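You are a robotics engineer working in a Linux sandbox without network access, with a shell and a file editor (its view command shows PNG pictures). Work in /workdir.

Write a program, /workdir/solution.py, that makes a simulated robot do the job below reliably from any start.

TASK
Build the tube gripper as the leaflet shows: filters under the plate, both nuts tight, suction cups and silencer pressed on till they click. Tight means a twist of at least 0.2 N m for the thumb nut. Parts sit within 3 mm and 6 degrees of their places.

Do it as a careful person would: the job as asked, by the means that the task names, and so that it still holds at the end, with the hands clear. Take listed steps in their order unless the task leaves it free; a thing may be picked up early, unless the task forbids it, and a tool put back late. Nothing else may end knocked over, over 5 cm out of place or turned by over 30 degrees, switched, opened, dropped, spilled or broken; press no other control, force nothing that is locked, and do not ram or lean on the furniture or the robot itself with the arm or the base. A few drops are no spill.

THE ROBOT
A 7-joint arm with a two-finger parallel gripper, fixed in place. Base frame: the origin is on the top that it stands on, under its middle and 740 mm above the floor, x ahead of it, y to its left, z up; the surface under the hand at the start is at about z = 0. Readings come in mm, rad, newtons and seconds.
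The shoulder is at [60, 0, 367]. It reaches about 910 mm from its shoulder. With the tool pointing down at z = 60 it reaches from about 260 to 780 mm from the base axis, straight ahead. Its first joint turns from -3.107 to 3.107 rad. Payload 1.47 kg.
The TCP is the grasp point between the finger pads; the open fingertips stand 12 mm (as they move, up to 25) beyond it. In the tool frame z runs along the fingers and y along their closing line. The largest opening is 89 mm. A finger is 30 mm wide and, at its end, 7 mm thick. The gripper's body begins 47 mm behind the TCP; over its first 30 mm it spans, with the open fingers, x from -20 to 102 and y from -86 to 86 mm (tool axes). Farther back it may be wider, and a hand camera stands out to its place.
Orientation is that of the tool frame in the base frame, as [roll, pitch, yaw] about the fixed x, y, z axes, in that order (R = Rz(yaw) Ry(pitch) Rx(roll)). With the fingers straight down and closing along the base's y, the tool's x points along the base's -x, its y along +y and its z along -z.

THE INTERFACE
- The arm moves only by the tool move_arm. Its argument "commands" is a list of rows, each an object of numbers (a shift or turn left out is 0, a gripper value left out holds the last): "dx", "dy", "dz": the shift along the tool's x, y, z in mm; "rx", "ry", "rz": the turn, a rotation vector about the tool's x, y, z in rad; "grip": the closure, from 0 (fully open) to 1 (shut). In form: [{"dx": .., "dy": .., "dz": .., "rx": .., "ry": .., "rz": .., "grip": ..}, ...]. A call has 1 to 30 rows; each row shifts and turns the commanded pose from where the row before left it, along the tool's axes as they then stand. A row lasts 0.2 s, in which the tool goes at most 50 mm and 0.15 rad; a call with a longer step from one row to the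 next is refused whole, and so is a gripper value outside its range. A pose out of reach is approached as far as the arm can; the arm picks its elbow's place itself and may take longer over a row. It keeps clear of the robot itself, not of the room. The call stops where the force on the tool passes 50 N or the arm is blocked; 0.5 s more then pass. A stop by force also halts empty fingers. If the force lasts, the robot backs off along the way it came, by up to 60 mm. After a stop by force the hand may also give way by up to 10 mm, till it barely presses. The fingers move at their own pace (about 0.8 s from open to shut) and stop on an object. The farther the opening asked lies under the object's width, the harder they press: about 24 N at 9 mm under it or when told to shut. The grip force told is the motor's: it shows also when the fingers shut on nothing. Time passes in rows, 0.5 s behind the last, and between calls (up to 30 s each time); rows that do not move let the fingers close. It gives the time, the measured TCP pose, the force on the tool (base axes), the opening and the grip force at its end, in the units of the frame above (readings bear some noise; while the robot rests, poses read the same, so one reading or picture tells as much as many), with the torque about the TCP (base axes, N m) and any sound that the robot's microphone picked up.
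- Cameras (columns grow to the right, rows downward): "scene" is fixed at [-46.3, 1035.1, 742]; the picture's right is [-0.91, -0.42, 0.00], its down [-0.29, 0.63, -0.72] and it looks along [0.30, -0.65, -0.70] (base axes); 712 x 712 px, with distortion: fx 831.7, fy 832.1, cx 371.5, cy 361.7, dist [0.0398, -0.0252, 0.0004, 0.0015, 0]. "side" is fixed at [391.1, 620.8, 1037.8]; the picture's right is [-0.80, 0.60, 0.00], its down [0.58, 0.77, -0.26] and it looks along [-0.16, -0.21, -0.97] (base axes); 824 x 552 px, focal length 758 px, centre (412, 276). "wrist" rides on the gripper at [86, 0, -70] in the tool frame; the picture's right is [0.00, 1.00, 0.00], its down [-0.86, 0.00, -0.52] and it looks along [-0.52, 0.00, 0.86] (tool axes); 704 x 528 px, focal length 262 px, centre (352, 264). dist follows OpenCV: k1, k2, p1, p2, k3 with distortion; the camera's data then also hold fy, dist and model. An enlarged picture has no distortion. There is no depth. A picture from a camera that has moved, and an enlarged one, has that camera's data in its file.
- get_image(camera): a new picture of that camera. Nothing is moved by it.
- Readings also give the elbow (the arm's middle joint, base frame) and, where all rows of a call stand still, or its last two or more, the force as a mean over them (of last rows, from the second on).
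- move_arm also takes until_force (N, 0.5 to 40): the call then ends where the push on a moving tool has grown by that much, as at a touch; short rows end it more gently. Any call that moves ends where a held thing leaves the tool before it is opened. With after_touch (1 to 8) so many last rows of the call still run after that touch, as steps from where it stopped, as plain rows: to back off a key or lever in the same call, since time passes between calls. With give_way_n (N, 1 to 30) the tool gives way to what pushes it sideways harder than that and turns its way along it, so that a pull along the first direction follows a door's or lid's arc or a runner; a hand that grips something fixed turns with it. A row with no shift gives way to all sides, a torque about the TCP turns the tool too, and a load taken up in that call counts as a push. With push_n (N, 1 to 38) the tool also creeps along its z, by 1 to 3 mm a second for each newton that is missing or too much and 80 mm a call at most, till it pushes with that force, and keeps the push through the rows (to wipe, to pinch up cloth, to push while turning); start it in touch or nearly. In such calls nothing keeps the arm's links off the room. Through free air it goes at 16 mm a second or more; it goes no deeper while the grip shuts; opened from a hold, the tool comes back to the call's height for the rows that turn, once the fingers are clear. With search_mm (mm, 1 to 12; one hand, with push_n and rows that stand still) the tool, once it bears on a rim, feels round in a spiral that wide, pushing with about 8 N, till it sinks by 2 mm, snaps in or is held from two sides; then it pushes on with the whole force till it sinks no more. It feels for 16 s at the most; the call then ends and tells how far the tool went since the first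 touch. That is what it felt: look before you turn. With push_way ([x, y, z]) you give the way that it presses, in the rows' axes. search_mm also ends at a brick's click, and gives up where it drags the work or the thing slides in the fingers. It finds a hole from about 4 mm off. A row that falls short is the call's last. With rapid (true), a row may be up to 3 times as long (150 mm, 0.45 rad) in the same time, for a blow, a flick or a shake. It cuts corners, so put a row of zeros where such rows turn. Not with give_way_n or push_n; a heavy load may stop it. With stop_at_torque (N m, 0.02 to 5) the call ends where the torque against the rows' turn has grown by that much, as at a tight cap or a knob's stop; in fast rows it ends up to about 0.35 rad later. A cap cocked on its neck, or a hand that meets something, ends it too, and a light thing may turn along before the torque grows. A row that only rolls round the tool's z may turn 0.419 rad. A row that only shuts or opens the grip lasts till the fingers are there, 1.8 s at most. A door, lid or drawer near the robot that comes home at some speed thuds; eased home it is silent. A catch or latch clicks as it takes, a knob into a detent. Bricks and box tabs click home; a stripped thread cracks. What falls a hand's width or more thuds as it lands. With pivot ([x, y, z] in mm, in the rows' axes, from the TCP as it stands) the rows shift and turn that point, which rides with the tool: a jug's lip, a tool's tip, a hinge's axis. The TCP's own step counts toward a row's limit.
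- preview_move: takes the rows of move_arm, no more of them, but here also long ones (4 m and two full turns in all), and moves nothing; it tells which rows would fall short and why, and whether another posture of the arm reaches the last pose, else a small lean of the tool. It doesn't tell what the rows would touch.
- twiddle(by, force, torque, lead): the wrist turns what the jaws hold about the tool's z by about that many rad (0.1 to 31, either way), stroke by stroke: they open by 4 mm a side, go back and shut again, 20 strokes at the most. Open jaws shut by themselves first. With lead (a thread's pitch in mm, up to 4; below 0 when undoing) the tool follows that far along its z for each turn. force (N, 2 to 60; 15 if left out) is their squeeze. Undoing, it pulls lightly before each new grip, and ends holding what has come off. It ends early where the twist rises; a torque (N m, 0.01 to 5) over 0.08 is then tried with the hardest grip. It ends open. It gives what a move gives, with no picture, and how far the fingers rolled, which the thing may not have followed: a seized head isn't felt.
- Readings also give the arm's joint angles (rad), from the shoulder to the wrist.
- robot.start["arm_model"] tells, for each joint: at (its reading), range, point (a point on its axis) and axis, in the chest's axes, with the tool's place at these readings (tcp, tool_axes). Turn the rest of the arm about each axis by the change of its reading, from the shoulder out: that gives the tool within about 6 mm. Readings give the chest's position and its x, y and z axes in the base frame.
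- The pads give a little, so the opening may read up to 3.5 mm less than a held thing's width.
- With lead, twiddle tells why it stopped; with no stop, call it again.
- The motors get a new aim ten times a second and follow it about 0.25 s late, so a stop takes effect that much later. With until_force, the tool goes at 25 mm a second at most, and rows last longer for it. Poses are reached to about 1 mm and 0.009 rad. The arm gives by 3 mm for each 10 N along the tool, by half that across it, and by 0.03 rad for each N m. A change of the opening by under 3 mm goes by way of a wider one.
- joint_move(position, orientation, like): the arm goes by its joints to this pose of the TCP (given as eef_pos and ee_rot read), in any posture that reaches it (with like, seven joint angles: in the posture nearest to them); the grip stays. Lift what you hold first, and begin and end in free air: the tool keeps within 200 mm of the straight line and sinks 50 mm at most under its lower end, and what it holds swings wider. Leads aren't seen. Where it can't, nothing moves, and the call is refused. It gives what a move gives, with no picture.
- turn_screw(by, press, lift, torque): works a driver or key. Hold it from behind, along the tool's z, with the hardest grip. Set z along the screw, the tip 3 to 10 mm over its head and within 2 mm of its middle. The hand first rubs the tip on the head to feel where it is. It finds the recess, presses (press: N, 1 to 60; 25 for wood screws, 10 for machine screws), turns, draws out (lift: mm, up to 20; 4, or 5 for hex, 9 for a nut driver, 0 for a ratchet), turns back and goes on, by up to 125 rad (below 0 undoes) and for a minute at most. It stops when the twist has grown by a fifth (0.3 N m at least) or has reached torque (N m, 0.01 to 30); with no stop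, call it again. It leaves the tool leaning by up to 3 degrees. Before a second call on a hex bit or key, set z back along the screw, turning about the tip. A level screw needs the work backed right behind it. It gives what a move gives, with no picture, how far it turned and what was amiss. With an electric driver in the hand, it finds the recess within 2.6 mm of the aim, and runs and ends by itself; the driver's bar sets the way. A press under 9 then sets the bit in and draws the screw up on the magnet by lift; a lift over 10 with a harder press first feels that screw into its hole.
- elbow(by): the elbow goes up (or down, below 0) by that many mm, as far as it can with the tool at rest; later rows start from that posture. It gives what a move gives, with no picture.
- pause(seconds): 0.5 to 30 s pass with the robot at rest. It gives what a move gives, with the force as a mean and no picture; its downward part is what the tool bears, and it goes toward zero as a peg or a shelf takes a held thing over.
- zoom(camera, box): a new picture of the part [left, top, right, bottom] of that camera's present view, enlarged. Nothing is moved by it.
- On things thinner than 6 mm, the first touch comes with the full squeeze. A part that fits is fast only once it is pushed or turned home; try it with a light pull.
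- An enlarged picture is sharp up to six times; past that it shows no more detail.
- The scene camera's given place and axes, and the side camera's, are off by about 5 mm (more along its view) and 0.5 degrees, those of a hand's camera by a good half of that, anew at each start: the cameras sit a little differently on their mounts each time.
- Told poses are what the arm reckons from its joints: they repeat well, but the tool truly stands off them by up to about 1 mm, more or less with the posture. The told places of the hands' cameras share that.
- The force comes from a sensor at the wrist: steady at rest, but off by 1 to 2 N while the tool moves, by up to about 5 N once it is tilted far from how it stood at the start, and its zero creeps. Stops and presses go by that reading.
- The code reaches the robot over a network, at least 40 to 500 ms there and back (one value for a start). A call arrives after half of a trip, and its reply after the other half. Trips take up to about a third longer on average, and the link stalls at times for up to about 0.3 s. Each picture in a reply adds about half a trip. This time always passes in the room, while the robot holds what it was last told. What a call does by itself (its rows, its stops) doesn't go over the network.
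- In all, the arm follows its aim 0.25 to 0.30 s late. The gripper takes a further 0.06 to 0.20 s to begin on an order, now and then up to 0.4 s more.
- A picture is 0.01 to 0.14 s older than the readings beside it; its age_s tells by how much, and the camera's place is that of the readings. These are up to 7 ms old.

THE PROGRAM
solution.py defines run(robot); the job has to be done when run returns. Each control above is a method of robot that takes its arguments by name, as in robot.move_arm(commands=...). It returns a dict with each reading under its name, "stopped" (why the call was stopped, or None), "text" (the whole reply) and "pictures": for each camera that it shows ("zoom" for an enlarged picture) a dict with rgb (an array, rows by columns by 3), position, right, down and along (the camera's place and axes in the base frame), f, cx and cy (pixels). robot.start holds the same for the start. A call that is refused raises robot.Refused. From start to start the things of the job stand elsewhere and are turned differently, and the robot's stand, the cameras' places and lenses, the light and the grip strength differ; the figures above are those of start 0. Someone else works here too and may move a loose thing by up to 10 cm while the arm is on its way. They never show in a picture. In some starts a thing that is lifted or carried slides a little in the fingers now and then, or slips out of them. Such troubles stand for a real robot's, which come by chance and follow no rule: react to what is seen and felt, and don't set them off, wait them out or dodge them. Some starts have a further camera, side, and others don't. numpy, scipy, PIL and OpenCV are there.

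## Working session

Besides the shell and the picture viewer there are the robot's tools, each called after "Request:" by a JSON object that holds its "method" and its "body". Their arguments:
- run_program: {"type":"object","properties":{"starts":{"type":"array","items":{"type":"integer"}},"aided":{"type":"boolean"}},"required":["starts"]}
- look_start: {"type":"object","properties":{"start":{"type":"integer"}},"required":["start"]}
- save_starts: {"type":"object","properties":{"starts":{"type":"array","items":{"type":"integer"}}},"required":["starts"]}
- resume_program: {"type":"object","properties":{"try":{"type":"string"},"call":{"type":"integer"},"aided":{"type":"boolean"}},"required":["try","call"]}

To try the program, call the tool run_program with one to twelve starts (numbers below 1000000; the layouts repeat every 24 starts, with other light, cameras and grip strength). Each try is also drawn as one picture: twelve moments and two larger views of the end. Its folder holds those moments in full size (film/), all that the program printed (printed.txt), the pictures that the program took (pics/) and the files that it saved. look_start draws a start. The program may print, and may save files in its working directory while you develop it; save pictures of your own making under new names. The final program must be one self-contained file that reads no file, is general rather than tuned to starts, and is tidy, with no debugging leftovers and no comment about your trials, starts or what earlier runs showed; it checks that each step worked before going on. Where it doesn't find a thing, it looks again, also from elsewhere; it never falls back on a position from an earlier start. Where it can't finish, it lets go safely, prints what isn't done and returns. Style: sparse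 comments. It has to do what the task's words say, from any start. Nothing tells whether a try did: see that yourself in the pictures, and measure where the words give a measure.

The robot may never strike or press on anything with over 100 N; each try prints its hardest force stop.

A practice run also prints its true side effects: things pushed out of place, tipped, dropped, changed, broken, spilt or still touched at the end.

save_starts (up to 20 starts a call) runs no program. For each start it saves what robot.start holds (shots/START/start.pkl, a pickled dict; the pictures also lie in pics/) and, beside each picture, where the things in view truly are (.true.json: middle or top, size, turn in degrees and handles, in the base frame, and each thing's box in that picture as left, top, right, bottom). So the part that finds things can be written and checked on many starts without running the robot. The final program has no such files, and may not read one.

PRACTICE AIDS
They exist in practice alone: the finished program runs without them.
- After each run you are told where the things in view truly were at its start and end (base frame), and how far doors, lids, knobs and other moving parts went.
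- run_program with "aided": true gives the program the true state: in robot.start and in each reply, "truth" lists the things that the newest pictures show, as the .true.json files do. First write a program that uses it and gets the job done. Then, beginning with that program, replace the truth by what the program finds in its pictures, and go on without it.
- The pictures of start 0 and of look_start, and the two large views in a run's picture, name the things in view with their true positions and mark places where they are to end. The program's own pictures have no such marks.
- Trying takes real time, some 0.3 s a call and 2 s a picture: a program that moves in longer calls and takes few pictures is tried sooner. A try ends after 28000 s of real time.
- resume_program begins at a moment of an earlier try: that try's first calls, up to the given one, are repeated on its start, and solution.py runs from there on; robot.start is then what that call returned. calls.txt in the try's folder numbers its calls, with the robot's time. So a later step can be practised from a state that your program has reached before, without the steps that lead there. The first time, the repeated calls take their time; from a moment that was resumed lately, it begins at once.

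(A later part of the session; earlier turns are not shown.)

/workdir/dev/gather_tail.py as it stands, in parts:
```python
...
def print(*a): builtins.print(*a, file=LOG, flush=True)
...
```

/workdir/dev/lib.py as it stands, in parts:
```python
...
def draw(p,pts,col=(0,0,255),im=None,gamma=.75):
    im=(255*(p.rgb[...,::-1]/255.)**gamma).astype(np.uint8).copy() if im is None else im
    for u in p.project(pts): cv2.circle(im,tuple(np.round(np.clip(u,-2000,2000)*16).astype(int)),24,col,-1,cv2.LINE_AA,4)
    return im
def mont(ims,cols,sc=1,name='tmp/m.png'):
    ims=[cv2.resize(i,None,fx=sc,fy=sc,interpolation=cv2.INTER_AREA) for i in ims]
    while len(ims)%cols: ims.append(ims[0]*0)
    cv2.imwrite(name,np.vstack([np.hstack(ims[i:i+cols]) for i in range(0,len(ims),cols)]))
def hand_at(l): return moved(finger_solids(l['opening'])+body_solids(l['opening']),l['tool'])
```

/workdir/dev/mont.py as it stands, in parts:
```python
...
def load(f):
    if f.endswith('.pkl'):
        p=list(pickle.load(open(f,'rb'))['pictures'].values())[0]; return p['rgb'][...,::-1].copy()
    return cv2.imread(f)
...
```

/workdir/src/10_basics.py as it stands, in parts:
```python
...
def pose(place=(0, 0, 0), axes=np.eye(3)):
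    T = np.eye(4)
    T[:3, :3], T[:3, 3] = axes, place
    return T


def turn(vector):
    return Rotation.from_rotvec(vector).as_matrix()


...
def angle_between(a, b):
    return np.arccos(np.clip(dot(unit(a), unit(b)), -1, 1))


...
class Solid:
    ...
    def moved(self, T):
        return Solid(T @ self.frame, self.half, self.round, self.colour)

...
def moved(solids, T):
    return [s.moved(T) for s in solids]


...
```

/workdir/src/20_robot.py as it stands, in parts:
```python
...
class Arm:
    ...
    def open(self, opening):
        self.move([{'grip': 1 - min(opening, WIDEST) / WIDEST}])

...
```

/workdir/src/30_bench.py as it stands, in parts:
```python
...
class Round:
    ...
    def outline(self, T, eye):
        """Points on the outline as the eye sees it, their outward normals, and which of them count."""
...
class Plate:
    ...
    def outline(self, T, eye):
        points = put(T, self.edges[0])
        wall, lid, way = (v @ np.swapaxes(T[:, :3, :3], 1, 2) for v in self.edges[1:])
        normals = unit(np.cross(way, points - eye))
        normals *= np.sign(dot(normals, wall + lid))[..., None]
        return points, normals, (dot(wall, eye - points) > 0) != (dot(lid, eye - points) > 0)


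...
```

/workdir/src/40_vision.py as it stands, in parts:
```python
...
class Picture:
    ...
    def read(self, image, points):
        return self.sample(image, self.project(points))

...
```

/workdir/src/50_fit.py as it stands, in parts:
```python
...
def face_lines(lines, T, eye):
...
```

```bash
cd /workdir && cat src/50_fit.py dev/lib.py dev/t_cal.py dev/gather_tail.py
```

```text
# ---------------------------------------------------------------- fitting shapes to pictures

def search(score, start, spread, count=500, rounds=6):
    """The best-scoring pose about start, by ever narrower clouds of guesses."""
    rng, best = np.random.default_rng(0), np.zeros((1, 6))
    for k in range(rounds):
        width = 0.55 ** k
        steps = best[rng.integers(len(best), size=count)] + rng.normal(size=(count, 6)) * spread * width
        steps[:len(best)] = best
        scores = score(nudged(start, steps), width)
        best = steps[np.argsort(-scores)[:count // 40]]
    return nudged(start, best[0]), scores.max()


def evidence(picture, shape, middle, solids):
    """Per pixel 1 for the shape's colour, -1 for another, and 0 where something stands in front."""
    cells = grid(np.arange(2, picture.size[1], 4), np.arange(2, picture.size[0], 4))[:, ::-1]
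    rays = unit(np.column_stack([(cells - picture.middle) / picture.f, np.ones(len(cells))])) @ picture.axes.T
    depth = np.linalg.norm(middle - picture.eye) - shape.size
    near = [s for s in [*picture.hand, *solids] if s.distance(np.linspace(picture.eye, middle, 20)).min() < 2 * shape.size]
    covered = hidden(near, picture.eye, picture.eye + depth * rays).reshape(-1, len(range(2, picture.size[0], 4)))
    free = 1 - cv2.resize(covered.astype(np.float32), tuple(picture.size))
    return (2 * picture.colours[shape.colour] - 1) * free


def agreement(shape, pictures, maps, T, gap):
    """How well each pose explains the pictures, up to 1: the colour within the outline and none just outside."""
    total = 0
    for picture, image in zip(pictures, maps):
        points, normals, counts = shape.outline(T, picture.eye)
        step = picture.read(image, points - gap * normals) - picture.read(image, points + gap * normals)
        score, weight = (step * counts).sum(1) / counts.sum(1), 2.0
        for spots, facing, sign in shape.spots:
            shown = dot(T[:, :3, :3] @ facing, unit(picture.eye - T[:, :3, 3])) > 0.2 if facing.any() else 1
            score = score + 0.6 * shown * sign * picture.read(image, put(T, spots)).mean(1)
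            weight = weight + 0.6 * shown
        total = total + score / weight
    return total / len(pictures)


def snap(picture, points, normals, reach, inside=None):
    """The edges in the picture within reach (mm) of model edges: pixels, normals, and which were found."""
    pixels = picture.project(points)
    along = unit(picture.project(points + 0.1 * np.cross(normals, points - picture.eye) / 200) - pixels)
    across = along[:, ::-1] * [1, -1]
    across *= np.sign(dot(across, picture.project(points + 0.1 * normals) - pixels))[:, None]
    reach = max(reach * picture.f[0] / np.linalg.norm(points - picture.eye, axis=1).mean(), 1.5)
    steps = np.arange(-np.ceil(reach) - 2, np.ceil(reach) + 2.1, 0.5)
    probes = pixels[:, None] + steps[:, None] * across[:, None]
    profile = sum(picture.sample(picture.smooth, probes + k * along[:, None]) for k in (-1.5, 0, 1.5)) / 3
    slope = np.linalg.norm(np.gradient(profile, axis=1), axis=2) * 2
    merit = np.minimum(slope, 12 + 0.2 * slope) * np.exp(-(steps / reach) ** 2)
    if inside is not None:
        drop = picture.sample(inside, probes - 3 * across[:, None]) - picture.sample(inside, probes + 3 * across[:, None])
        merit *= ramp(drop, 0.3, 1.2)
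    merit = merit[:, 1:-1] * (slope[:, 1:-1] >= slope[:, 2:]) * (slope[:, 1:-1] > slope[:, :-2])
    rows, peak = np.arange(len(points)), merit.argmax(1) + 1
    before, top, after = (slope[rows, peak + k] for k in (-1, 0, 1))
    offset = steps[peak] + np.clip(0.25 * (before - after) / np.minimum(before - 2 * top + after, -1e-6), -0.5, 0.5)
    return pixels + offset[:, None] * across, across, (merit.max(1) > 0.5) & (top > 2.5)


def face_lines(lines, T, eye):
    shown = [(put(T, p), n @ T[:3, :3].T) for p, n, facing in lines if dot(T[:3, :3] @ facing, unit(eye - T[:3, 3])) > 0.3]
    if not shown:
        return np.zeros((0, 3)), np.zeros((0, 3))
    points, normals = map(np.vstack, zip(*shown))
    along = np.cross(T[:3, 2], normals)
    seen = unit(np.cross(along, points - eye))
    return points, seen * np.sign(dot(seen, normals))[:, None]


def match_edges(picture, T, points, normals, reach, solids, inside=None):
    """Model points (in the frame T) with the picture's edges that go with them."""
    seen = picture.sees(points + 2 * unit(picture.eye - points), solids)
    if not seen.any():
        return np.zeros((0, 3)), np.zeros((0, 2)), np.zeros((0, 2))
    pixels, across, found = snap(picture, points[seen], normals[seen], reach, inside)
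    return put(np.linalg.inv(T), points[seen][found]), pixels[found], across[found]


def misses(picture, T, match):
    """How far, in mm, the model's edges stand from the picture's."""
    points = put(T, match[0])
    return dot(picture.project(points) - match[1], match[2]) * ((points - picture.eye) @ picture.axes[:, 2]) / picture.f[0]


def tamed(errors, scale=0.25):
    return np.sign(errors) * np.sqrt(np.log1p((errors / scale) ** 2))


def refine(shape, pictures, maps, T, solids, prior, doubt):
    """The pose that lays the shape's edges on the pictures', held to prior by doubt (a covariance)."""
    pull = np.linalg.cholesky(np.linalg.inv(doubt))
    for reach in (1.6, 1.0, 0.7):
        matches = []
        for picture, image in zip(pictures, maps):
            points, normals, counts = (v[0] for v in shape.outline(T[None], picture.eye))
            matches.append((picture, match_edges(picture, T, points[counts], normals[counts], reach, solids, image)))
            matches.append((picture, match_edges(picture, T, *face_lines(shape.lines, T, picture.eye), reach, solids)))

        def errors(step):
            U = nudged(T, step)
            off = np.r_[U[:3, 3] - prior[:3, 3], turn_of(U[:3, :3] @ prior[:3, :3].T)]
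            return np.concatenate([tamed(misses(p, U, m), reach / 3) for p, m in matches] + [off @ pull])

        T = nudged(T, least_squares(errors, np.zeros(6), x_scale=[1, 1, 1, 0.02, 0.02, 0.02], max_nfev=15).x)
    return T


def fit(shape, pictures, starts, spread, solids=()):
    """The shape's pose in the pictures, sought about each of the starts, and how well it agrees with them."""
    maps = [evidence(p, shape, starts[0][:3, 3], solids) for p in pictures]
    found = [search(lambda T, width: agreement(shape, pictures, maps, T, 0.7 + 3 * width), start, spread) for start in starts]
    T = max(found, key=lambda f: f[1])[0]
    T = refine(shape, pictures, maps, T, solids, T, np.diag(np.square([2, 2, 2, 0.08, 0.08, 0.08])))
    return T, agreement(shape, pictures, maps, T[None], 1.0)[0]


def calibrate(pictures, station):
    """The station's pose and the hand camera's place on its mount, from views of the bare body."""
    def contrast(picture, T, gap):
        points, normals = (np.vstack([edge[k] for edge in BODY_LINES]) for k in (0, 1))
        sides = [picture.read(picture.smooth, put(T, points + side * gap * normals)) for side in (-1, 1)]
        return np.minimum(np.linalg.norm(sides[0] - sides[1], axis=-1), 50).mean(1)

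    def station_at(x):
        return nudged(station, np.r_[x[6:8], 0, 0, 0, x[8]])

    def errors(x):
        for picture in pictures:
            picture.remount(x[:6])
        return np.concatenate([tamed(misses(p, station_at(x), m)) for p, m in zip(pictures, matches)] + [x[:3] / 2, x[3:6] / 0.004])

    poses = [search(lambda T, width: contrast(p, T, 0.6 + 4 * width), station, [7, 7, 3, 0, 0, 0.025], 900)[0] for p in pictures]
    x = np.zeros(9)
    for reach in (1.5, 1.5, 1.0, 0.7):
        matches = [match_edges(p, T, *face_lines(BODY_LINES, T, p.eye), reach, ()) for p, T in zip(pictures, poses)]
        x = least_squares(errors, x, x_scale=[1, 1, 1, 0.004, 0.004, 0.004, 1, 1, 0.01]).x
        poses = [station_at(x)] * len(pictures)
    errors(x)
    close = [(np.abs(misses(p, poses[0], m)) < 0.4).sum() for p, m in zip(pictures, matches)]
    return poses[0], x[:6], min(close) / sum(len(edge[0]) for edge in BODY_LINES)


import pickle,sys,time,json,glob
for f in sorted(glob.glob('/workdir/src/[1-5]*.py')): exec(compile(open(f).read(),f,'exec'))
np.set_printoptions(precision=2,suppress=True,linewidth=200)
def draw(p,pts,col=(0,0,255),im=None,gamma=.75):
    im=(255*(p.rgb[...,::-1]/255.)**gamma).astype(np.uint8).copy() if im is None else im
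    for u in p.project(pts): cv2.circle(im,tuple(np.round(np.clip(u,-2000,2000)*16).astype(int)),24,col,-1,cv2.LINE_AA,4)
    return im
def mont(ims,cols,sc=1,name='tmp/m.png'):
    ims=[cv2.resize(i,None,fx=sc,fy=sc,interpolation=cv2.INTER_AREA) for i in ims]
    while len(ims)%cols: ims.append(ims[0]*0)
    cv2.imwrite(name,np.vstack([np.hstack(ims[i:i+cols]) for i in range(0,len(ims),cols)]))
def hand_at(l): return moved(finger_solids(l['opening'])+body_solids(l['opening']),l['tool'])
exec(open('dev/lib.py').read())
ims=[];out={}
for f in sorted(glob.glob('runs/016*/log.pkl')):
    d=pickle.load(open(f,'rb')); t=time.time()
    mats=np.array([mat_colour(l['pic']['rgb']) for l in d['log'] if l['name'].startswith('wide')]); mat=np.median(mats,0)
    pics=[Picture(l['pic'],mat,hand_at(l)) for l in d['log'] if l['name'].startswith('body')]
    S,m,q=calibrate(pics,d['station']); out[f]=(S,m,mat)
    r=[misses(p,S,match_edges(p,S,*face_lines(BODY_LINES,S,p.eye),.7,())) for p in pics]
    print(f[9:16],S[:2,3],np.degrees(turn_of(S[:3,:3])[2]).round(2),m*[1,1,1,1e3,1e3,1e3],round(q,2),np.array([np.median(abs(e)) for e in r]),round(time.time()-t,1),np.exp(mats[:,1]).round())
    ims.append(draw(pics[1],face_lines(BODY_LINES,S,pics[1].eye)[0]))
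mont(ims[:6],3,.9); pickle.dump(out,open('tmp/cal.pkl','wb'))
import pickle, time, builtins
LOG = open('log.txt', 'w')
def print(*a): builtins.print(*a, file=LOG, flush=True)
class Job:
    def __init__(self, robot):
        self.robot, self.arm = robot, Arm(robot)
    def solids(self):
        return self.fixed
    def travel(self, tool, opening=None):
        arm = self.arm
        width = arm.opening if opening is None else opening
        a, b = to_polar(arm.tool, arm.roll), to_polar(tool, posture(tool)[1])
        solids = self.solids()
        ends = hand_gaps(solids, np.array([arm.tool, tool]), width).min()
        for height in (0, 150, 190, 240, 300, 370):
            over = [np.r_[p[:2], max(p[2], height), p[3:]] for p in (a, b)]
            way = polar_way([a, *over, b], 45)
            if hand_gaps(solids, polar_way([a, *over, b], 15), width).min() >= min(15, ends - 1):
                break
        else:
            print('no way')
        t0 = arm.reply['time_s']
        arm.follow(way, opening=opening)
        e0 = np.array(arm.reply['elbow']); t1 = arm.reply['time_s']; p0 = arm.tool
        arm.raise_elbow()
        if arm.reply['time_s'] > t1: print('ELBOW', e0, arm.reply['elbow'], round(arm.reply['time_s'] - t1, 1), arm.reply['stopped'], (arm.tool - p0)[:3, 3].round(1), arm.reply['text'][:100].replace('\n', '|'))
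        j = np.array(arm.reply['joint angles'])
        print('travel h', height, 'rows', len(way), 't', round(arm.reply['time_s'] - t0, 1), 'off', np.round(arm.tool[:3, 3] - tool[:3, 3], 1), np.round(turn_of(tool[:3, :3].T @ arm.tool[:3, :3]), 3), 'j', j.round(2), 'roll', posture(tool)[1].round(2), 'aside', np.cross(unit((arm.tool[:3, 3] - SHOULDER) * [1, 1, 0]), arm.reply['elbow'] - SHOULDER)[2].round())
    def viewpoint(self, target, distance, rays, size):
        spin, lean, off, far = grid(np.linspace(-2.6, 2.6, 13), [0, 0.3, 0.55], [0.3, 0.52, 0.72], [1, 1.25, 1.55]).T
        tools = from_polar(np.column_stack([0 * spin, 0 * spin + bearing(target), 0 * spin, spin, 0 * spin, -lean]))
        ray = np.einsum('nij,nj->ni', tools[:, :3, :3], np.column_stack([-np.sin(off), 0 * off, np.cos(off)]))
        eyes = target - distance * far[:, None] * ray
        tools[:, :3, 3] = eyes - tools[:, :3, :3] @ CAMERA[:3, 3]
        cost, roll = posture(tools)
        cost += lean + 2 * (far - 1) + 2 * np.abs(angle_between(ray, -Z) - (0.5 if size > 100 else 0.68)) + 0.12 * np.abs(roll - self.arm.roll)
        cost += (size > 100) * np.maximum(off - 0.3, 0) * 3
        for other in rays:
            cost += 4 * np.maximum(1.0 - angle_between(ray, other), 0)
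        solids = self.solids()
        marks = target + grid([-6, 6], [-6, 6], [0, 6])
        blind = [s for s in solids if s.distance(marks).min() > 1]
        def penalty(chunk):
            room = hand_gaps(solids, tools[chunk], WIDEST)
            return np.where(room > 18, [6 * hidden(blind, eye, marks).mean() for eye in eyes[chunk]], np.inf)
        best, c = cheapest(cost, penalty)
        print('view', target.round(), 'spin', spin[best].round(2), 'lean', lean[best], 'off', off[best], 'far', far[best], 'cost', round(c, 2))
        rays.append(ray[best])
        self.travel(tools[best])
    def shoot(self, target, size, name):
        cam = self.arm.tool @ CAMERA
        c = (target - cam[:3, 3]) @ cam[:3, :3]
        half = np.clip(size / 2 * 262 / c[2], 44, 264) * np.array([4 / 3, 1])
        middle = np.clip(c[:2] / c[2] * 262 + [352, 264], half, [704, 528] - half)
        r = self.robot.zoom(camera='wrist', box=np.round(np.r_[middle - half, middle + half]).astype(int).tolist()) if half[1] < 250 else self.robot.get_image(camera='wrist')
        d = list(r['pictures'].values())[0]
        self.log.append(dict(name=name, pic=d, tool=self.arm.tool, opening=self.arm.opening, target=target, truth=r.get('truth')))
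        for t in r.get('truth') or []:
            self.truth[t['name'], tuple(t['centre'])] = t

def run(robot):
    t0 = time.time()
    job = Job(robot); arm = job.arm; job.log = []; job.truth = {}
    hand = moved(finger_solids(WIDEST) + body_solids(WIDEST), arm.tool)
    pics = [Picture(d, mat_colour(d['rgb']), hand) for d in robot.start['pictures'].values()]
    S, sc = best_match(pics, STATION_MARKS, 750, np.arange(0, 6.28, .075), cell=8)
    yaw = turn_of(S[:3, :3])[2]
    S, sc = best_match(pics, STATION_MARKS, 40, yaw + np.linspace(-.08, .08, 9), S[:3, 3], cell=4); yaw = turn_of(S[:3, :3])[2]
    Lf, sl = best_match(pics, LEAFLET_MARKS, 100, yaw + np.linspace(-.3, .3, 21), put(S, [0, -320, 0]))
    print('station', S[:2, 3], yaw, sc, Lf[:2, 3], sl)
    job.fixed = STAND + moved(LEAFLET, Lf) + moved(FIXTURES + ROOM + moved(PARCEL, pose([-430, -315, 0])) + moved(PARCEL, pose([430, -320, 0])), S)
    try:
        p = to_polar(arm.tool, arm.roll); print('start polar', p.round(2), 'j', arm.reply['joint angles'], arm.reply['elbow'])
        p[3] = np.clip(p[3], -1.2, 1.2)
        job.travel(from_polar(p[None])[0], WIDEST)
        arm.raise_elbow(); print('elbow', arm.reply['elbow'], arm.reply['joint angles'], arm.reply['text'][-200:].replace('\n', '|'))
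        for x in (0, 330, -330):
            rays = []
            for k in range(3):
                P = put(S, [x, 20, 56]); job.viewpoint(P, 330, rays, 600); job.shoot(P, 2000, f'wide{x}_{k}')
            if x == 0:
                rays = []
                for k in range(4):
                    P = put(S, [0, 10, 56]); job.viewpoint(P, 220, rays, 200); job.shoot(P, 220, f'body{k}')
        for (name, c), t in list(job.truth.items()):
            if name in ('leaflet', 'taped parcel'): continue
            rays = []
            for k in range(2):
                P = np.array(c, float); big = name == 'cup plate'
                job.viewpoint(P, 260 if big else 220, rays, 200 if big else 70); job.shoot(P, 250 if big else 70, name)
    finally:
        pickle.dump(dict(log=job.log, truth=job.truth, station=S, start=robot.start), open('log.pkl', 'wb'))
        print('sim', arm.reply['time_s'], 'real', time.time() - t0, 'at', t0)
```

```bash
cd /workdir && ls runs | head -50; python -c "
import pickle
d=pickle.load(open('runs/016_start25/log.pkl','rb'))
for k,t in d['truth'].items(): print(t)
print([l['name'] for l in d['log']])
"; cat dev/base.py | head -120
```

```text
003_start0
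004_start0
005_start0
006_start0
007_start0
008_start0
009_start0
010_start0
011_start0
012_start0
013_start5
014_start5
015_start30
015_start35
015_start38
016_start24
016_start25
016_start26
016_start27
016_start28
016_start29
016_start30
016_start31
016_start32
016_start33
016_start34
016_start35
017_start24
{'name': 'bronze filter', 'centre': [434.0, 436.0, 11.0], 'size': [16.0, 16.0, 22.0], 'yaw': 144.0, 'tilt': 0, 'foot_top_z': [0.0, 22.0]}
{'name': 'bronze filter', 'centre': [280.0, 502.0, 11.0], 'size': [16.0, 16.0, 22.0], 'yaw': 71.0, 'tilt': 0, 'foot_top_z': [0.0, 22.0]}
{'name': 'bronze filter', 'centre': [315.0, 485.0, 11.0], 'size': [16.0, 16.0, 22.0], 'yaw': 0.0, 'tilt': 0, 'foot_top_z': [0.0, 22.0]}
{'name': 'cup plate', 'centre': [316.0, 673.0, 23.0], 'size': [234.0, 56.0, 28.0], 'yaw': -62.0, 'tilt': 4, 'foot_top_z': [0.0, 46.0]}
{'name': 'thumb nut', 'centre': [392.0, 390.0, 8.0], 'size': [28.0, 28.0, 15.0], 'yaw': -13.0, 'tilt': 0, 'foot_top_z': [0.0, 15.0]}
{'name': 'thumb nut', 'centre': [403.0, 11.0, 14.0], 'size': [28.0, 28.0, 15.0], 'yaw': -9.0, 'tilt': 0, 'foot_top_z': [6.0, 21.0]}
{'name': 'suction cup', 'centre': [468.0, 301.0, 13.0], 'size': [22.0, 22.0, 25.0], 'yaw': -106.0, 'tilt': 0, 'foot_top_z': [0.0, 25.0]}
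{'name': 'suction cup', 'centre': [487.0, 155.0, 13.0], 'size': [22.0, 22.0, 25.0], 'yaw': 95.0, 'tilt': 0, 'foot_top_z': [0.0, 25.0]}
{'name': 'suction cup', 'centre': [454.0, -6.0, 13.0], 'size': [22.0, 22.0, 25.0], 'yaw': 55.0, 'tilt': 0, 'foot_top_z': [0.0, 25.0]}
{'name': 'suction cup', 'centre': [193.0, 333.0, 13.0], 'size': [22.0, 22.0, 25.0], 'yaw': -139.0, 'tilt': 0, 'foot_top_z': [0.0, 25.0]}
{'name': 'suction cup', 'centre': [370.0, 267.0, 13.0], 'size': [22.0, 22.0, 25.0], 'yaw': -152.0, 'tilt': 0, 'foot_top_z': [0.0, 25.0]}
{'name': 'suction cup', 'centre': [367.0, 128.0, 19.0], 'size': [22.0, 22.0, 25.0], 'yaw': -56.0, 'tilt': 0, 'foot_top_z': [6.0, 31.0]}
{'name': 'silencer', 'centre': [317.0, 133.0, 27.0], 'size': [16.0, 16.0, 42.0], 'yaw': 106.0, 'tilt': 0, 'foot_top_z': [6.0, 48.0]}
{'name': 'leaflet', 'centre': [641.0, 359.0, 133.0], 'size': [420.0, 193.0, 265.0], 'yaw': -90.0, 'tilt': 0, 'foot_top_z': [0.0, 265.0]}
{'name': 'taped parcel', 'centre': [625.0, 780.0, 35.0], 'size': [320.0, 170.0, 70.0], 'yaw': -92.0, 'tilt': 0, 'foot_top_z': [0.0, 70.0]}
{'name': 'taped parcel', 'centre': [625.0, -80.0, 28.0], 'size': [320.0, 170.0, 55.0], 'yaw': -88.0, 'tilt': 0, 'foot_top_z': [0.0, 55.0]}
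['wide0_0', 'wide0_1', 'wide0_2', 'body0', 'body1', 'body2', 'body3', 'wide330_0', 'wide330_1', 'wide330_2', 'wide-330_0', 'wide-330_1', 'wide-330_2', 'bronze filter', 'bronze filter', 'bronze filter', 'bronze filter', 'bronze filter', 'bronze filter', 'cup plate', 'cup plate', 'thumb nut', 'thumb nut', 'thumb nut', 'thumb nut', 'suction cup', 'suction cup', 'suction cup', 'suction cup', 'suction cup', 'suction cup', 'suction cup', 'suction cup', 'suction cup', 'suction cup', 'suction cup', 'suction cup', 'silencer', 'silencer']
import numpy as np, cv2, pickle
from scipy.spatial.transform import Rotation as Rot

def down(yaw):
    """Tool pointing down, its x axis at this bearing."""
    c, s = np.cos(yaw), np.sin(yaw)
    return np.array([[c, s, 0], [s, -c, 0], [0, 0, -1.0]])

class Arm:
    def __init__(self, robot):
        self.r = robot
        self.take(robot.start)
        self.n = 0
    def take(self, rep):
        self.rep = rep
        if 'eef_pos' in rep:
            self.p = np.array(rep['eef_pos'], float)
            self.R = Rot.from_euler('xyz', rep['ee_rot']).as_matrix()
        return rep
    def rows(self, p, R, step=45, astep=0.14, grip=None):
        p = np.array(p, float)
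        rv = Rot.from_matrix(self.R.T @ R).as_rotvec()
        n = int(max(1, np.ceil(np.linalg.norm(p - self.p) / step), np.ceil(np.linalg.norm(rv) / astep)))
        out = []
        for i in range(n):
            Ri = self.R @ Rot.from_rotvec(rv * i / n).as_matrix()
            d = Ri.T @ (p - self.p) / n
            row = dict(dx=d[0], dy=d[1], dz=d[2], rx=rv[0] / n, ry=rv[1] / n, rz=rv[2] / n)
            if grip is not None: row['grip'] = grip
            out.append({k: float(v) for k, v in row.items()})
        return out
    def go(self, p, R=None, step=45, grip=None, **kw):
        R = self.R if R is None else R
        rows = self.rows(p, R, step, grip=grip)
        while rows:
            rep = self.take(self.r.move_arm(commands=rows[:30], **kw)); rows = rows[30:]
        print('go', np.round(p, 1), '->', self.p, 'F', rep['force'], 'w', rep['gripper_width'], rep['stopped'], 'ang', np.round(Rot.from_matrix(self.R.T @ R).as_rotvec(), 4))
        return rep
    def save(self, rep, name):
        pickle.dump(rep, open(name + '.pkl', 'wb'))

CAM = np.array([86, 0, -70.0])
def proj(pic, P):
    d = np.array(P, float) - pic['position']
    z = d @ pic['along']
    return pic['cx'] + pic['f'] * (d @ pic['right']) / z, pic['cy'] + pic['f'] * (d @ pic['down']) / z

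def wzoom(a, P, size, name):
    c = a.p + a.R @ CAM
    pic = dict(position=c, right=a.R @ [0, 1, 0], down=a.R @ [-0.8575, 0, -0.5145], along=a.R @ [-0.5145, 0, 0.8575], f=262, cx=352, cy=264)
    u, v = proj(pic, P)
    h = max(44, size / 2 * 262 / ((P - c) @ pic['along']))
    w = h * 4 / 3
    u = np.clip(u, w, 704 - w); v = np.clip(v, h, 528 - h)
    r = a.r.zoom(camera='wrist', box=[int(u - w), int(v - h), int(u + w), int(v + h)])
    r['tool'] = (a.p, a.R)
    a.save(r, name)

def view(a, P, yaw, dist, off=0.4, tilt=0.0):
    """camera at dist from P, seeing it `off` rad from the tool's z"""
    R = down(yaw) @ Rot.from_rotvec([0, tilt, 0]).as_matrix()
    ray = R @ [-np.sin(off), 0, np.cos(off)]
    return a.go(np.array(P) - dist * ray - R @ CAM, R)

def tell(tag, r):
    skip = ('stopped', 'text', 'truth', 'pictures', 'joint angles', 'elbow', 'chest position', 'chest axes', "joints allow a turn about the tool's z of", 'arm_model')
    print(tag, '|', '; '.join(f'{k}={v}' for k, v in r.items() if k not in skip), '| STOP' if r['stopped'] else '', r['stopped'] or '')
def mv(a, tag, rows, **kw):
    r = a.take(a.r.move_arm(commands=rows, **kw)); tell(tag, r); return r
def G(w): return float(np.clip(1 - w / 88.8, 0, 1))
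def fine(a, p, R=None, **kw):
    R = a.R if R is None else R
    rows = a.rows(p, R, **kw) + [{}]
    a.take(a.r.move_arm(commands=rows))
    for i in range(3):
        e = np.array(p) - a.p; ea = Rot.from_matrix(a.R.T @ R).as_rotvec()
        if np.linalg.norm(e) < .25 and np.linalg.norm(ea) < .003: break
        a.take(a.r.move_arm(commands=a.rows(p, R) + [{}]))
    print('fine', np.round(p, 1), i, np.round(a.p - p, 2), np.round(Rot.from_matrix(a.R.T @ R).as_rotvec(), 4))
def szoom(a, P, size, name, cam='scene'):
    S = a.r.start['pictures'].get(cam) or a.r.get_image(camera=cam)['pictures'][cam]
    a.r.start['pictures'][cam] = S
    u, v = proj(S, P); h = max(60, size / 2 * S['f'] / np.linalg.norm(S['position'] - P))
    r = a.r.zoom(camera=cam, box=[int(max(0,u-h)), int(max(0,v-h)), int(min(712,u+h)), int(min(712,v+h))]); r['tool'] = (a.p, a.R); a.save(r, name)

def tell(tag, r):
    skip = ('stopped', 'text', 'truth', 'pictures', 'joint angles', 'elbow', 'chest position', 'chest axes', "joints allow a turn about the tool's z of", 'arm_model', 'time_s', 'eef_pos', 'ee_rot', 'force', 'ft_torque', 'gripper_width', 'grasp_force', 'mean force')
    print(tag, f"t={r['time_s']} p={r['eef_pos']} F={r['force']} T={r['ft_torque']} w={r['gripper_width']} gf={r['grasp_force']}", '; '.join(f'{k}={str(v)[:150]}' for k, v in r.items() if k not in skip))
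def tip(w): return 24.6 - 57 + np.sqrt(57**2 - ((w - 17) / 2)**2)
def fine(a, p, R=None, **kw):
    R = a.R if R is None else R
    a.take(a.r.move_arm(commands=a.rows(p, R, **kw) + [{}]))
    if np.linalg.norm(p - a.p) > .6: a.take(a.r.move_arm(commands=a.rows(p, R) + [{}]))
def tr(a, name):
    r = a.r.get_image(camera='scene')
    print('   truth', [(t['centre'], t['tilt'], t['yaw']) for t in r['truth'] if t['name'] == name])
```

View /workdir/start0/pics/000_scene.png

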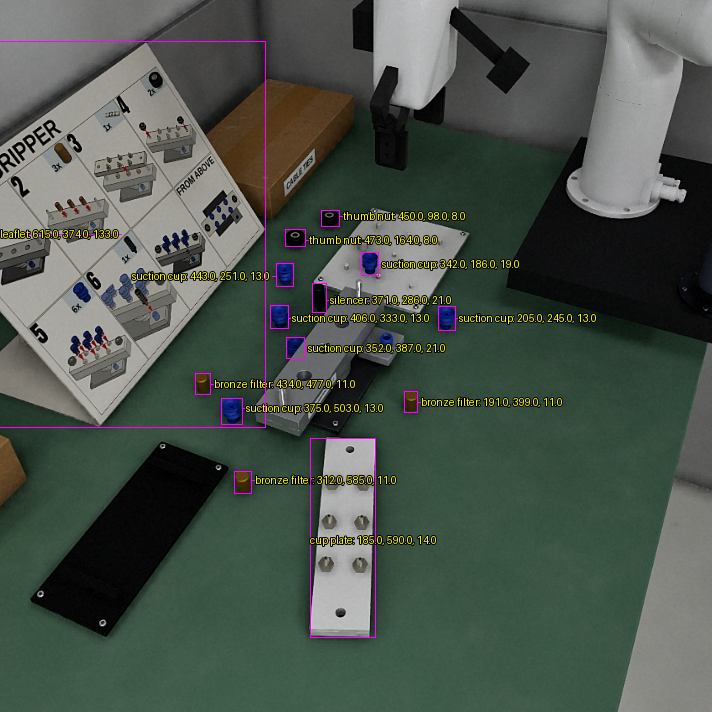

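```bash
cd /workdir && cat > dev/t_fit.py <<'E'
exec(open('dev/lib.py').read())
cal=pickle.load(open('tmp/cal.pkl','rb'))
SH={'bronze filter':FILTER,'thumb nut':NUT,'suction cup':CUP,'silencer':SILENCER,'cup plate':PLATE}
want=sys.argv[1]; ims=[]; rng=np.random.default_rng(1); errs=[]
for f in sorted(cal):
    d=pickle.load(open(f,'rb')); S,m,mat=cal[f]
    L=[l for l in d['log'] if l['name']==want]
    solids=moved(FIXTURES,S)
    for a,b in zip(L[::2],L[1::2]):
        sh=SH[want]; t=d['truth'][want,tuple(a['target'])]
        pics=[Picture(l['pic'],mat,hand_at(l),m) for l in (a,b)]
        c=a['target']+rng.normal(size=3)*[3,3,2]; t0=time.time()
        if sh is PLATE:
            starts=[pose(c-7*Z,turn(np.radians(t['yaw'])*Z))]; spread=[6,6,6,.1,.1,.06]
        else:
            starts=[pose(c),pose(c,turn(np.pi*X))]+[pose(c,turn(k*np.pi/2*Z)@turn(np.pi/2*X)) for k in range(4)]; spread=[5,5,4,.35,.35,.35]
        T,q=fit(sh,pics,starts,spread,solids)
        e=T[:3,3]-a['target']+(7*T[:3,2] if sh is PLATE else 0); errs.append(e)
        print(len(ims)//2,f[9:16],a['target'],'err',e,'tilt',np.degrees(angle_between(T[:3,2],Z)).round(1),t['tilt'],'q',round(q,2),'t',round(time.time()-t0,1))
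        for p in pics:
            pts,n,cnt=(v[0] for v in sh.outline(T[None],p.eye)); im=draw(p,pts[cnt]); im=draw(p,face_lines(sh.lines,T,p.eye)[0],(0,255,255),im)
            im=cv2.resize(im,(704,528)); cv2.putText(im,str(len(ims)//2),(10,60),0,2,(0,255,255),3); ims.append(im)
errs=np.array(errs); print('mean',errs.mean(0),'sd',errs.std(0))
pickle.dump(ims,open('tmp/ims.pkl','wb'))
mont(ims[:48],8,.33)
E
python dev/t_fit.py 'bronze filter'
```

```text
0 start25 [434. 436.  11.] err [-0.55 -0.81  0.19] tilt 0.1 0 q 1.0 t 0.5
1 start25 [280. 502.  11.] err [-0.53 -1.68  0.17] tilt 0.4 0 q 1.0 t 0.5
2 start25 [315. 485.  11.] err [-0.35 -1.15  0.16] tilt 0.3 0 q 1.0 t 0.5
3 start27 [541.  47.  11.] err [ 0.42  0.5  -0.22] tilt 0.2 0 q 1.0 t 0.5
4 start27 [711. 285.  11.] err [-0.3   0.17 -0.04] tilt 0.3 0 q 1.0 t 0.5
5 start27 [ 532. -128.   11.] err [ 0.24  0.58 -0.26] tilt 0.1 0 q 1.0 t 0.5
6 start28 [325. 378.  11.] err [-0.17 -0.45  0.55] tilt 0.1 0 q 1.0 t 0.5
7 start28 [323. 164.  11.] err [ 0.11 -0.79  0.61] tilt 0.0 0 q 1.0 t 0.5
8 start28 [373. 359.  11.] err [ 0.21 -1.34  0.35] tilt 0.2 0 q 1.0 t 0.5
9 start29 [ 699. -226.   11.] err [-0.46 -0.71  0.35] tilt 0.3 0 q 1.0 t 0.5
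10 start29 [ 497. -460.   11.] err [-0.18 -1.09  0.56] tilt 0.3 0 q 1.0 t 0.5
11 start29 [ 405. -458.   11.] err [-0.52 -0.2   0.38] tilt 0.2 0 q 1.0 t 0.5
12 start30 [312.  64.  11.] err [0.13 0.28 0.33] tilt 0.1 0 q 1.0 t 0.5
13 start30 [ 86. 451.  11.] err [-0.04  0.47  0.63] tilt 0.3 0 q 1.0 t 0.5
14 start30 [334. 215.  11.] err [-0.15  1.14  0.72] tilt 0.2 0 q 1.0 t 0.5
15 start31 [ 596. -178.   11.] err [-0.39 -1.49 -0.15] tilt 0.3 0 q 1.0 t 0.5
16 start31 [ 478. -109.   11.] err [ 0.16 -1.76 -0.13] tilt 0.4 0 q 1.0 t 0.5
17 start31 [ 606. -268.   11.] err [-0.   -1.21 -0.06] tilt 0.3 0 q 1.0 t 0.5
18 start33 [ 450. -171.   11.] err [-1.97  0.17  0.37] tilt 0.3 0 q 1.0 t 0.5
19 start33 [321.  94.  11.] err [-1.64 -0.12  0.4 ] tilt 0.3 0 q 1.0 t 0.5
20 start33 [351. 284.  11.] err [-0.97 -0.48  0.06] tilt 0.2 0 q 0.68 t 0.5
21 start34 [ 367. -433.   11.] err [-0.24 -0.23  0.  ] tilt 0.1 0 q 1.0 t 0.5
22 start34 [ 144. -622.   11.] err [1.02 0.24 0.02] tilt 0.0 0 q 1.0 t 0.5
23 start34 [ 538. -555.   11.] err [ 0.32 -0.01  0.01] tilt 0.1 0 q 1.0 t 0.5
24 start35 [119. 246.  11.] err [-0.45 -0.23 -0.12] tilt 0.5 0 q 1.0 t 0.5
25 start35 [250. 234.  11.] err [-0.29  0.32  0.16] tilt 0.4 0 q 1.0 t 0.5
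26 start35 [396. 220.  11.] err [-0.03  0.43  0.38] tilt 0.3 0 q 1.0 t 0.5
mean [-0.25 -0.35  0.2 ] sd [0.58 0.76 0.28]
```

```bash
cd /workdir && python dev/t_fit.py 'thumb nut'; cp tmp/m.png tmp/m_nut.png; python dev/t_fit.py 'silencer'; cp tmp/m.png tmp/m_sil.png;  python dev/t_fit.py 'cup plate'; cp tmp/m.png tmp/m_plate.png; python dev/t_fit.py 'suction cup'
```

```text
0 start25 [392. 390.   8.] err [-0.05 -1.26 -0.27] tilt 0.5 0 q 0.89 t 0.6
1 start25 [403.  11.  14.] err [-1.41 -1.01 -0.44] tilt 0.7 0 q 0.79 t 0.6
2 start27 [ 215. -197.   14.] err [ 0.57 -0.26 -0.14] tilt 0.3 0 q 0.91 t 0.6
3 start27 [302.  10.   8.] err [ 0.62 -0.21 -0.14] tilt 0.6 0 q 0.84 t 0.6
4 start28 [522. 300.   8.] err [-0.49 -0.44 -0.12] tilt 0.7 0 q 0.95 t 0.6
5 start28 [625. 373.   8.] err [-0.2   0.06 -0.45] tilt 0.1 0 q 0.94 t 0.6
6 start29 [ 400. -224.    8.] err [-0.24 -0.43 -0.07] tilt 0.6 0 q 0.57 t 0.6
7 start29 [ -48. -447.    8.] err [-0.7  -0.56 -0.18] tilt 0.5 0 q 0.89 t 0.6
8 start30 [523. 424.   8.] err [-0.18  0.9   0.29] tilt 0.7 0 q 0.9 t 0.6
9 start30 [414. 393.   8.] err [0.64 0.51 0.34] tilt 0.5 0 q 0.89 t 0.6
10 start31 [ 401. -100.    8.] err [ 0.1  -1.6  -0.48] tilt 0.3 0 q 0.83 t 0.6
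11 start31 [ 132. -345.   14.] err [-0.61 -0.76 -0.69] tilt 0.6 0 q 0.87 t 0.6
12 start33 [601.  34.   8.] err [-1.53  0.01 -0.36] tilt 0.1 0 q 0.83 t 0.6
13 start33 [ 737. -103.    8.] err [-1.65  0.47 -0.24] tilt 1.0 0 q 0.85 t 0.6
14 start34 [ 198. -396.   11.] err [ 0.24 -0.54  0.27] tilt 43.6 43 q 0.53 t 0.6
15 start34 [-255. -249.    8.] err [ 0.53 -0.47 -0.17] tilt 0.6 0 q 0.84 t 0.6
16 start35 [354. 169.  11.] err [-0.35  1.17 -0.49] tilt 33.1 33 q 0.73 t 0.6
17 start35 [565.  84.   8.] err [ 0.42  1.69 -0.12] tilt 0.4 0 q 0.85 t 0.6
mean [-0.24 -0.15 -0.19] sd [0.71 0.82 0.27]
0 start25 [317. 133.  27.] err [-1.17 -1.33  0.17] tilt 0.2 0 q 0.97 t 0.6
1 start27 [ 449. -197.   21.] err [1.04 0.72 0.06] tilt 0.4 0 q 0.83 t 0.5
2 start28 [427. 353.  21.] err [-0.35 -1.37  0.36] tilt 0.6 0 q 0.86 t 0.6
3 start29 [ 350. -409.   21.] err [-0.08 -0.95  0.15] tilt 0.3 0 q 0.83 t 0.6
4 start30 [451. 194.  21.] err [0.43 0.96 1.23] tilt 0.8 0 q 0.71 t 0.6
5 start31 [ 417. -341.   21.] err [-0.57 -0.99 -0.05] tilt 0.4 0 q 0.72 t 0.6
6 start33 [ 544. -272.   21.] err [-1.35  0.57  0.4 ] tilt 0.5 0 q 0.76 t 0.6
7 start34 [   1. -200.   21.] err [0.08 0.02 0.13] tilt 0.6 0 q 0.93 t 0.6
8 start35 [409. 147.  21.] err [0.31 0.74 0.44] tilt 0.5 0 q 0.82 t 0.6
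mean [-0.19 -0.18  0.32] sd [0.72 0.91 0.36]
0 start25 [316. 673.  23.] err [-0.53 -1.18 -0.22] tilt 5.1 4 q 0.86 t 0.4
1 start27 [600. 337.  14.] err [0.18 0.7  0.13] tilt 0.3 0 q 0.81 t 0.4
2 start28 [ 84. 376.  31.] err [ 0.23 -1.18  0.71] tilt 19.1 19 q 0.98 t 0.4
3 start29 [ 628. -317.   18.] err [-0.56 -0.06  0.82] tilt 5.0 5 q 0.84 t 0.4
4 start30 [101. 286.  18.] err [-0.23 -0.06  0.09] tilt 1.6 2 q 0.82 t 0.4
5 start31 [ 567. -357.   28.] err [ 0.21 -1.66  1.28] tilt 6.9 7 q 0.97 t 0.5
6 start33 [298. 216.  26.] err [-1.86 -1.06 -0.02] tilt 10.6 11 q 0.92 t 0.4
7 start34 [ 448. -601.   14.] err [ 0.61 -0.61  0.26] tilt 0.1 0 q 0.85 t 0.4
8 start35 [ 27. 332.  24.] err [-0.34 -1.06 -0.37] tilt 4.9 5 q 0.87 t 0.4
mean [-0.25 -0.69  0.3 ] sd [0.68 0.7  0.51]
0 start25 [468. 301.  13.] err [-0.69 -1.83 -0.02] tilt 0.5 0 q 1.0 t 0.5
1 start25 [487. 155.  13.] err [-1.07 -1.52 -0.03] tilt 0.3 0 q 1.0 t 0.5
2 start25 [454.  -6.  13.] err [-0.89 -0.85  0.28] tilt 0.3 0 q 1.0 t 0.5
3 start25 [193. 333.  13.] err [-0.47 -0.83  0.26] tilt 0.4 0 q 1.0 t 0.5
4 start25 [370. 267.  13.] err [-0.77 -1.13  0.04] tilt 0.2 0 q 1.0 t 0.5
5 start25 [367. 128.  19.] err [-1.   -1.18  0.04] tilt 0.3 0 q 1.0 t 0.5
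6 start27 [205.  -6.  13.] err [ 0.2   0.18 -0.46] tilt 1.4 0 q 1.0 t 0.5
7 start27 [ 182. -321.   13.] err [ 0.97  0.68 -0.12] tilt 0.7 0 q 1.0 t 0.5
8 start27 [460. -49.  21.] err [0.87 0.87 0.08] tilt 3.4 0 q 0.85 t 0.5
9 start27 [347.  73.  13.] err [-0.01  0.65 -0.21] tilt 0.6 0 q 1.0 t 0.5
10 start27 [ 315. -195.   19.] err [ 1.    0.58 -0.26] tilt 0.3 0 q 1.0 t 0.5
11 start27 [528. -35.  13.] err [ 0.04  0.67 -0.36] tilt 1.4 0 q 1.0 t 0.5
12 start28 [413. 300.  21.] err [-0.48 -0.16  0.13] tilt 1.1 0 q 0.79 t 0.5
13 start28 [372. 154.  13.] err [ 0.17 -0.86  0.37] tilt 0.2 0 q 1.0 t 0.5
14 start28 [543. 120.  13.] err [ 0.13 -0.52  0.14] tilt 0.5 0 q 1.0 t 0.5
15 start28 [588. 170.  13.] err [ 0.35 -1.32  0.21] tilt 0.6 0 q 1.0 t 0.5
16 start28 [710. 439.  13.] err [-0.13  0.02 -0.17] tilt 0.4 0 q 1.0 t 0.5
17 start28 [475. 171.  13.] err [-0.2  -0.68  0.23] tilt 0.5 0 q 1.0 t 0.5
18 start29 [ 288. -418.   13.] err [-0.66 -0.42 -0.33] tilt 1.3 0 q 1.0 t 0.5
19 start29 [ -20. -290.   19.] err [-0.43 -1.03 -0.14] tilt 0.4 0 q 1.0 t 0.5
20 start29 [ 185. -401.   13.] err [-0.91 -0.98 -0.19] tilt 1.3 0 q 1.0 t 0.5
21 start29 [193. -91.  13.] err [-0.09 -0.48 -0.11] tilt 0.6 0 q 1.0 t 0.5
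22 start29 [ 364. -147.   13.] err [-0.85 -0.64  0.17] tilt 0.3 0 q 1.0 t 0.5
23 start29 [  45. -347.   19.] err [-0.55 -0.61 -0.04] tilt 0.5 0 q 1.0 t 0.6
24 start30 [346. 392.  13.] err [-0.38  0.77  0.49] tilt 1.1 0 q 1.0 t 0.5
25 start30 [747. 470.  13.] err [ 0.26 -0.11  0.59] tilt 0.5 0 q 1.0 t 0.5
26 start30 [568. 220.  13.] err [-0.54  0.97  0.63] tilt 1.3 0 q 1.0 t 0.5
27 start30 [761. 264.  19.] err [-0.02  0.53  0.46] tilt 1.0 0 q 0.97 t 0.6
28 start30 [587. 411.  11.] err [1.   0.17 0.65] tilt 87.4 90 q 1.0 t 0.6
29 start30 [725. 322.  19.] err [ 0.48 -0.36  0.27] tilt 1.6 0 q 0.99 t 0.6
30 start31 [ 528. -141.   13.] err [-0.06 -1.61 -0.09] tilt 0.4 0 q 1.0 t 0.6
31 start31 [ 361. -368.   13.] err [-0.45 -1.21 -0.29] tilt 0.9 0 q 1.0 t 0.5
32 start31 [ 186. -422.   13.] err [-0.88 -1.15 -0.33] tilt 0.2 0 q 1.0 t 0.6
33 start31 [  49. -445.   13.] err [-0.25 -0.53 -0.47] tilt 1.0 0 q 1.0 t 0.6
34 start31 [  95. -240.   19.] err [ 0.14 -0.91 -0.42] tilt 0.1 0 q 1.0 t 0.6
35 start31 [ 403. -152.   13.] err [-0.23 -0.75 -0.67] tilt 1.0 0 q 1.0 t 0.6
36 start33 [ 499. -338.   13.] err [-1.22  0.46 -0.11] tilt 0.7 0 q 1.0 t 0.5
37 start33 [ 516. -216.   13.] err [-1.8   0.71  0.27] tilt 0.6 0 q 0.87 t 0.6
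38 start33 [ 751. -257.   19.] err [-1.46  0.63  0.06] tilt 0.3 0 q 1.0 t 0.6
39 start33 [659. -83.  13.] err [-1.34  0.83  0.07] tilt 0.2 0 q 1.0 t 0.6
40 start33 [471.  13.  13.] err [-1.69  0.28  0.33] tilt 0.7 0 q 1.0 t 0.5
41 start33 [652. -14.  13.] err [-1.74  0.18  0.38] tilt 0.4 0 q 1.0 t 0.6
42 start34 [ 358. -380.   13.] err [-0.07 -0.57  0.05] tilt 0.9 0 q 1.0 t 0.6
43 start34 [ 158. -212.   13.] err [ 0.82  0.27 -0.03] tilt 0.7 0 q 1.0 t 0.6
44 start34 [-132. -333.   13.] err [ 0.46 -0.79  0.11] tilt 1.0 0 q 1.0 t 0.6
45 start34 [ 279. -473.   13.] err [0.31 0.15 0.02] tilt 0.9 0 q 1.0 t 0.5
46 start34 [ -74. -410.   13.] err [ 0.07 -0.83  0.24] tilt 0.3 0 q 1.0 t 0.6
47 start34 [  73. -508.   13.] err [ 0.52  0.31 -0.53] tilt 178.9 180 q 1.0 t 0.6
48 start35 [ 417. -244.   13.] err [1.42 1.43 0.  ] tilt 0.7 0 q 1.0 t 0.6
49 start35 [403. -47.  19.] err [ 0.64  1.59 -0.09] tilt 0.7 0 q 1.0 t 0.6
50 start35 [433. 183.  13.] err [-0.29  0.88  0.33] tilt 0.1 0 q 1.0 t 0.5
51 start35 [ 589. -131.   19.] err [0.71 1.41 0.27] tilt 0.4 0 q 1.0 t 0.5
52 start35 [ 682. -129.   13.] err [0.62 1.67 0.76] tilt 0.8 0 q 1.0 t 0.6
53 start35 [621.  -8.  13.] err [0.84 1.6  0.75] tilt 0.8 0 q 1.0 t 0.6
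mean [-0.18 -0.1   0.06] sd [0.76 0.9  0.32]
```

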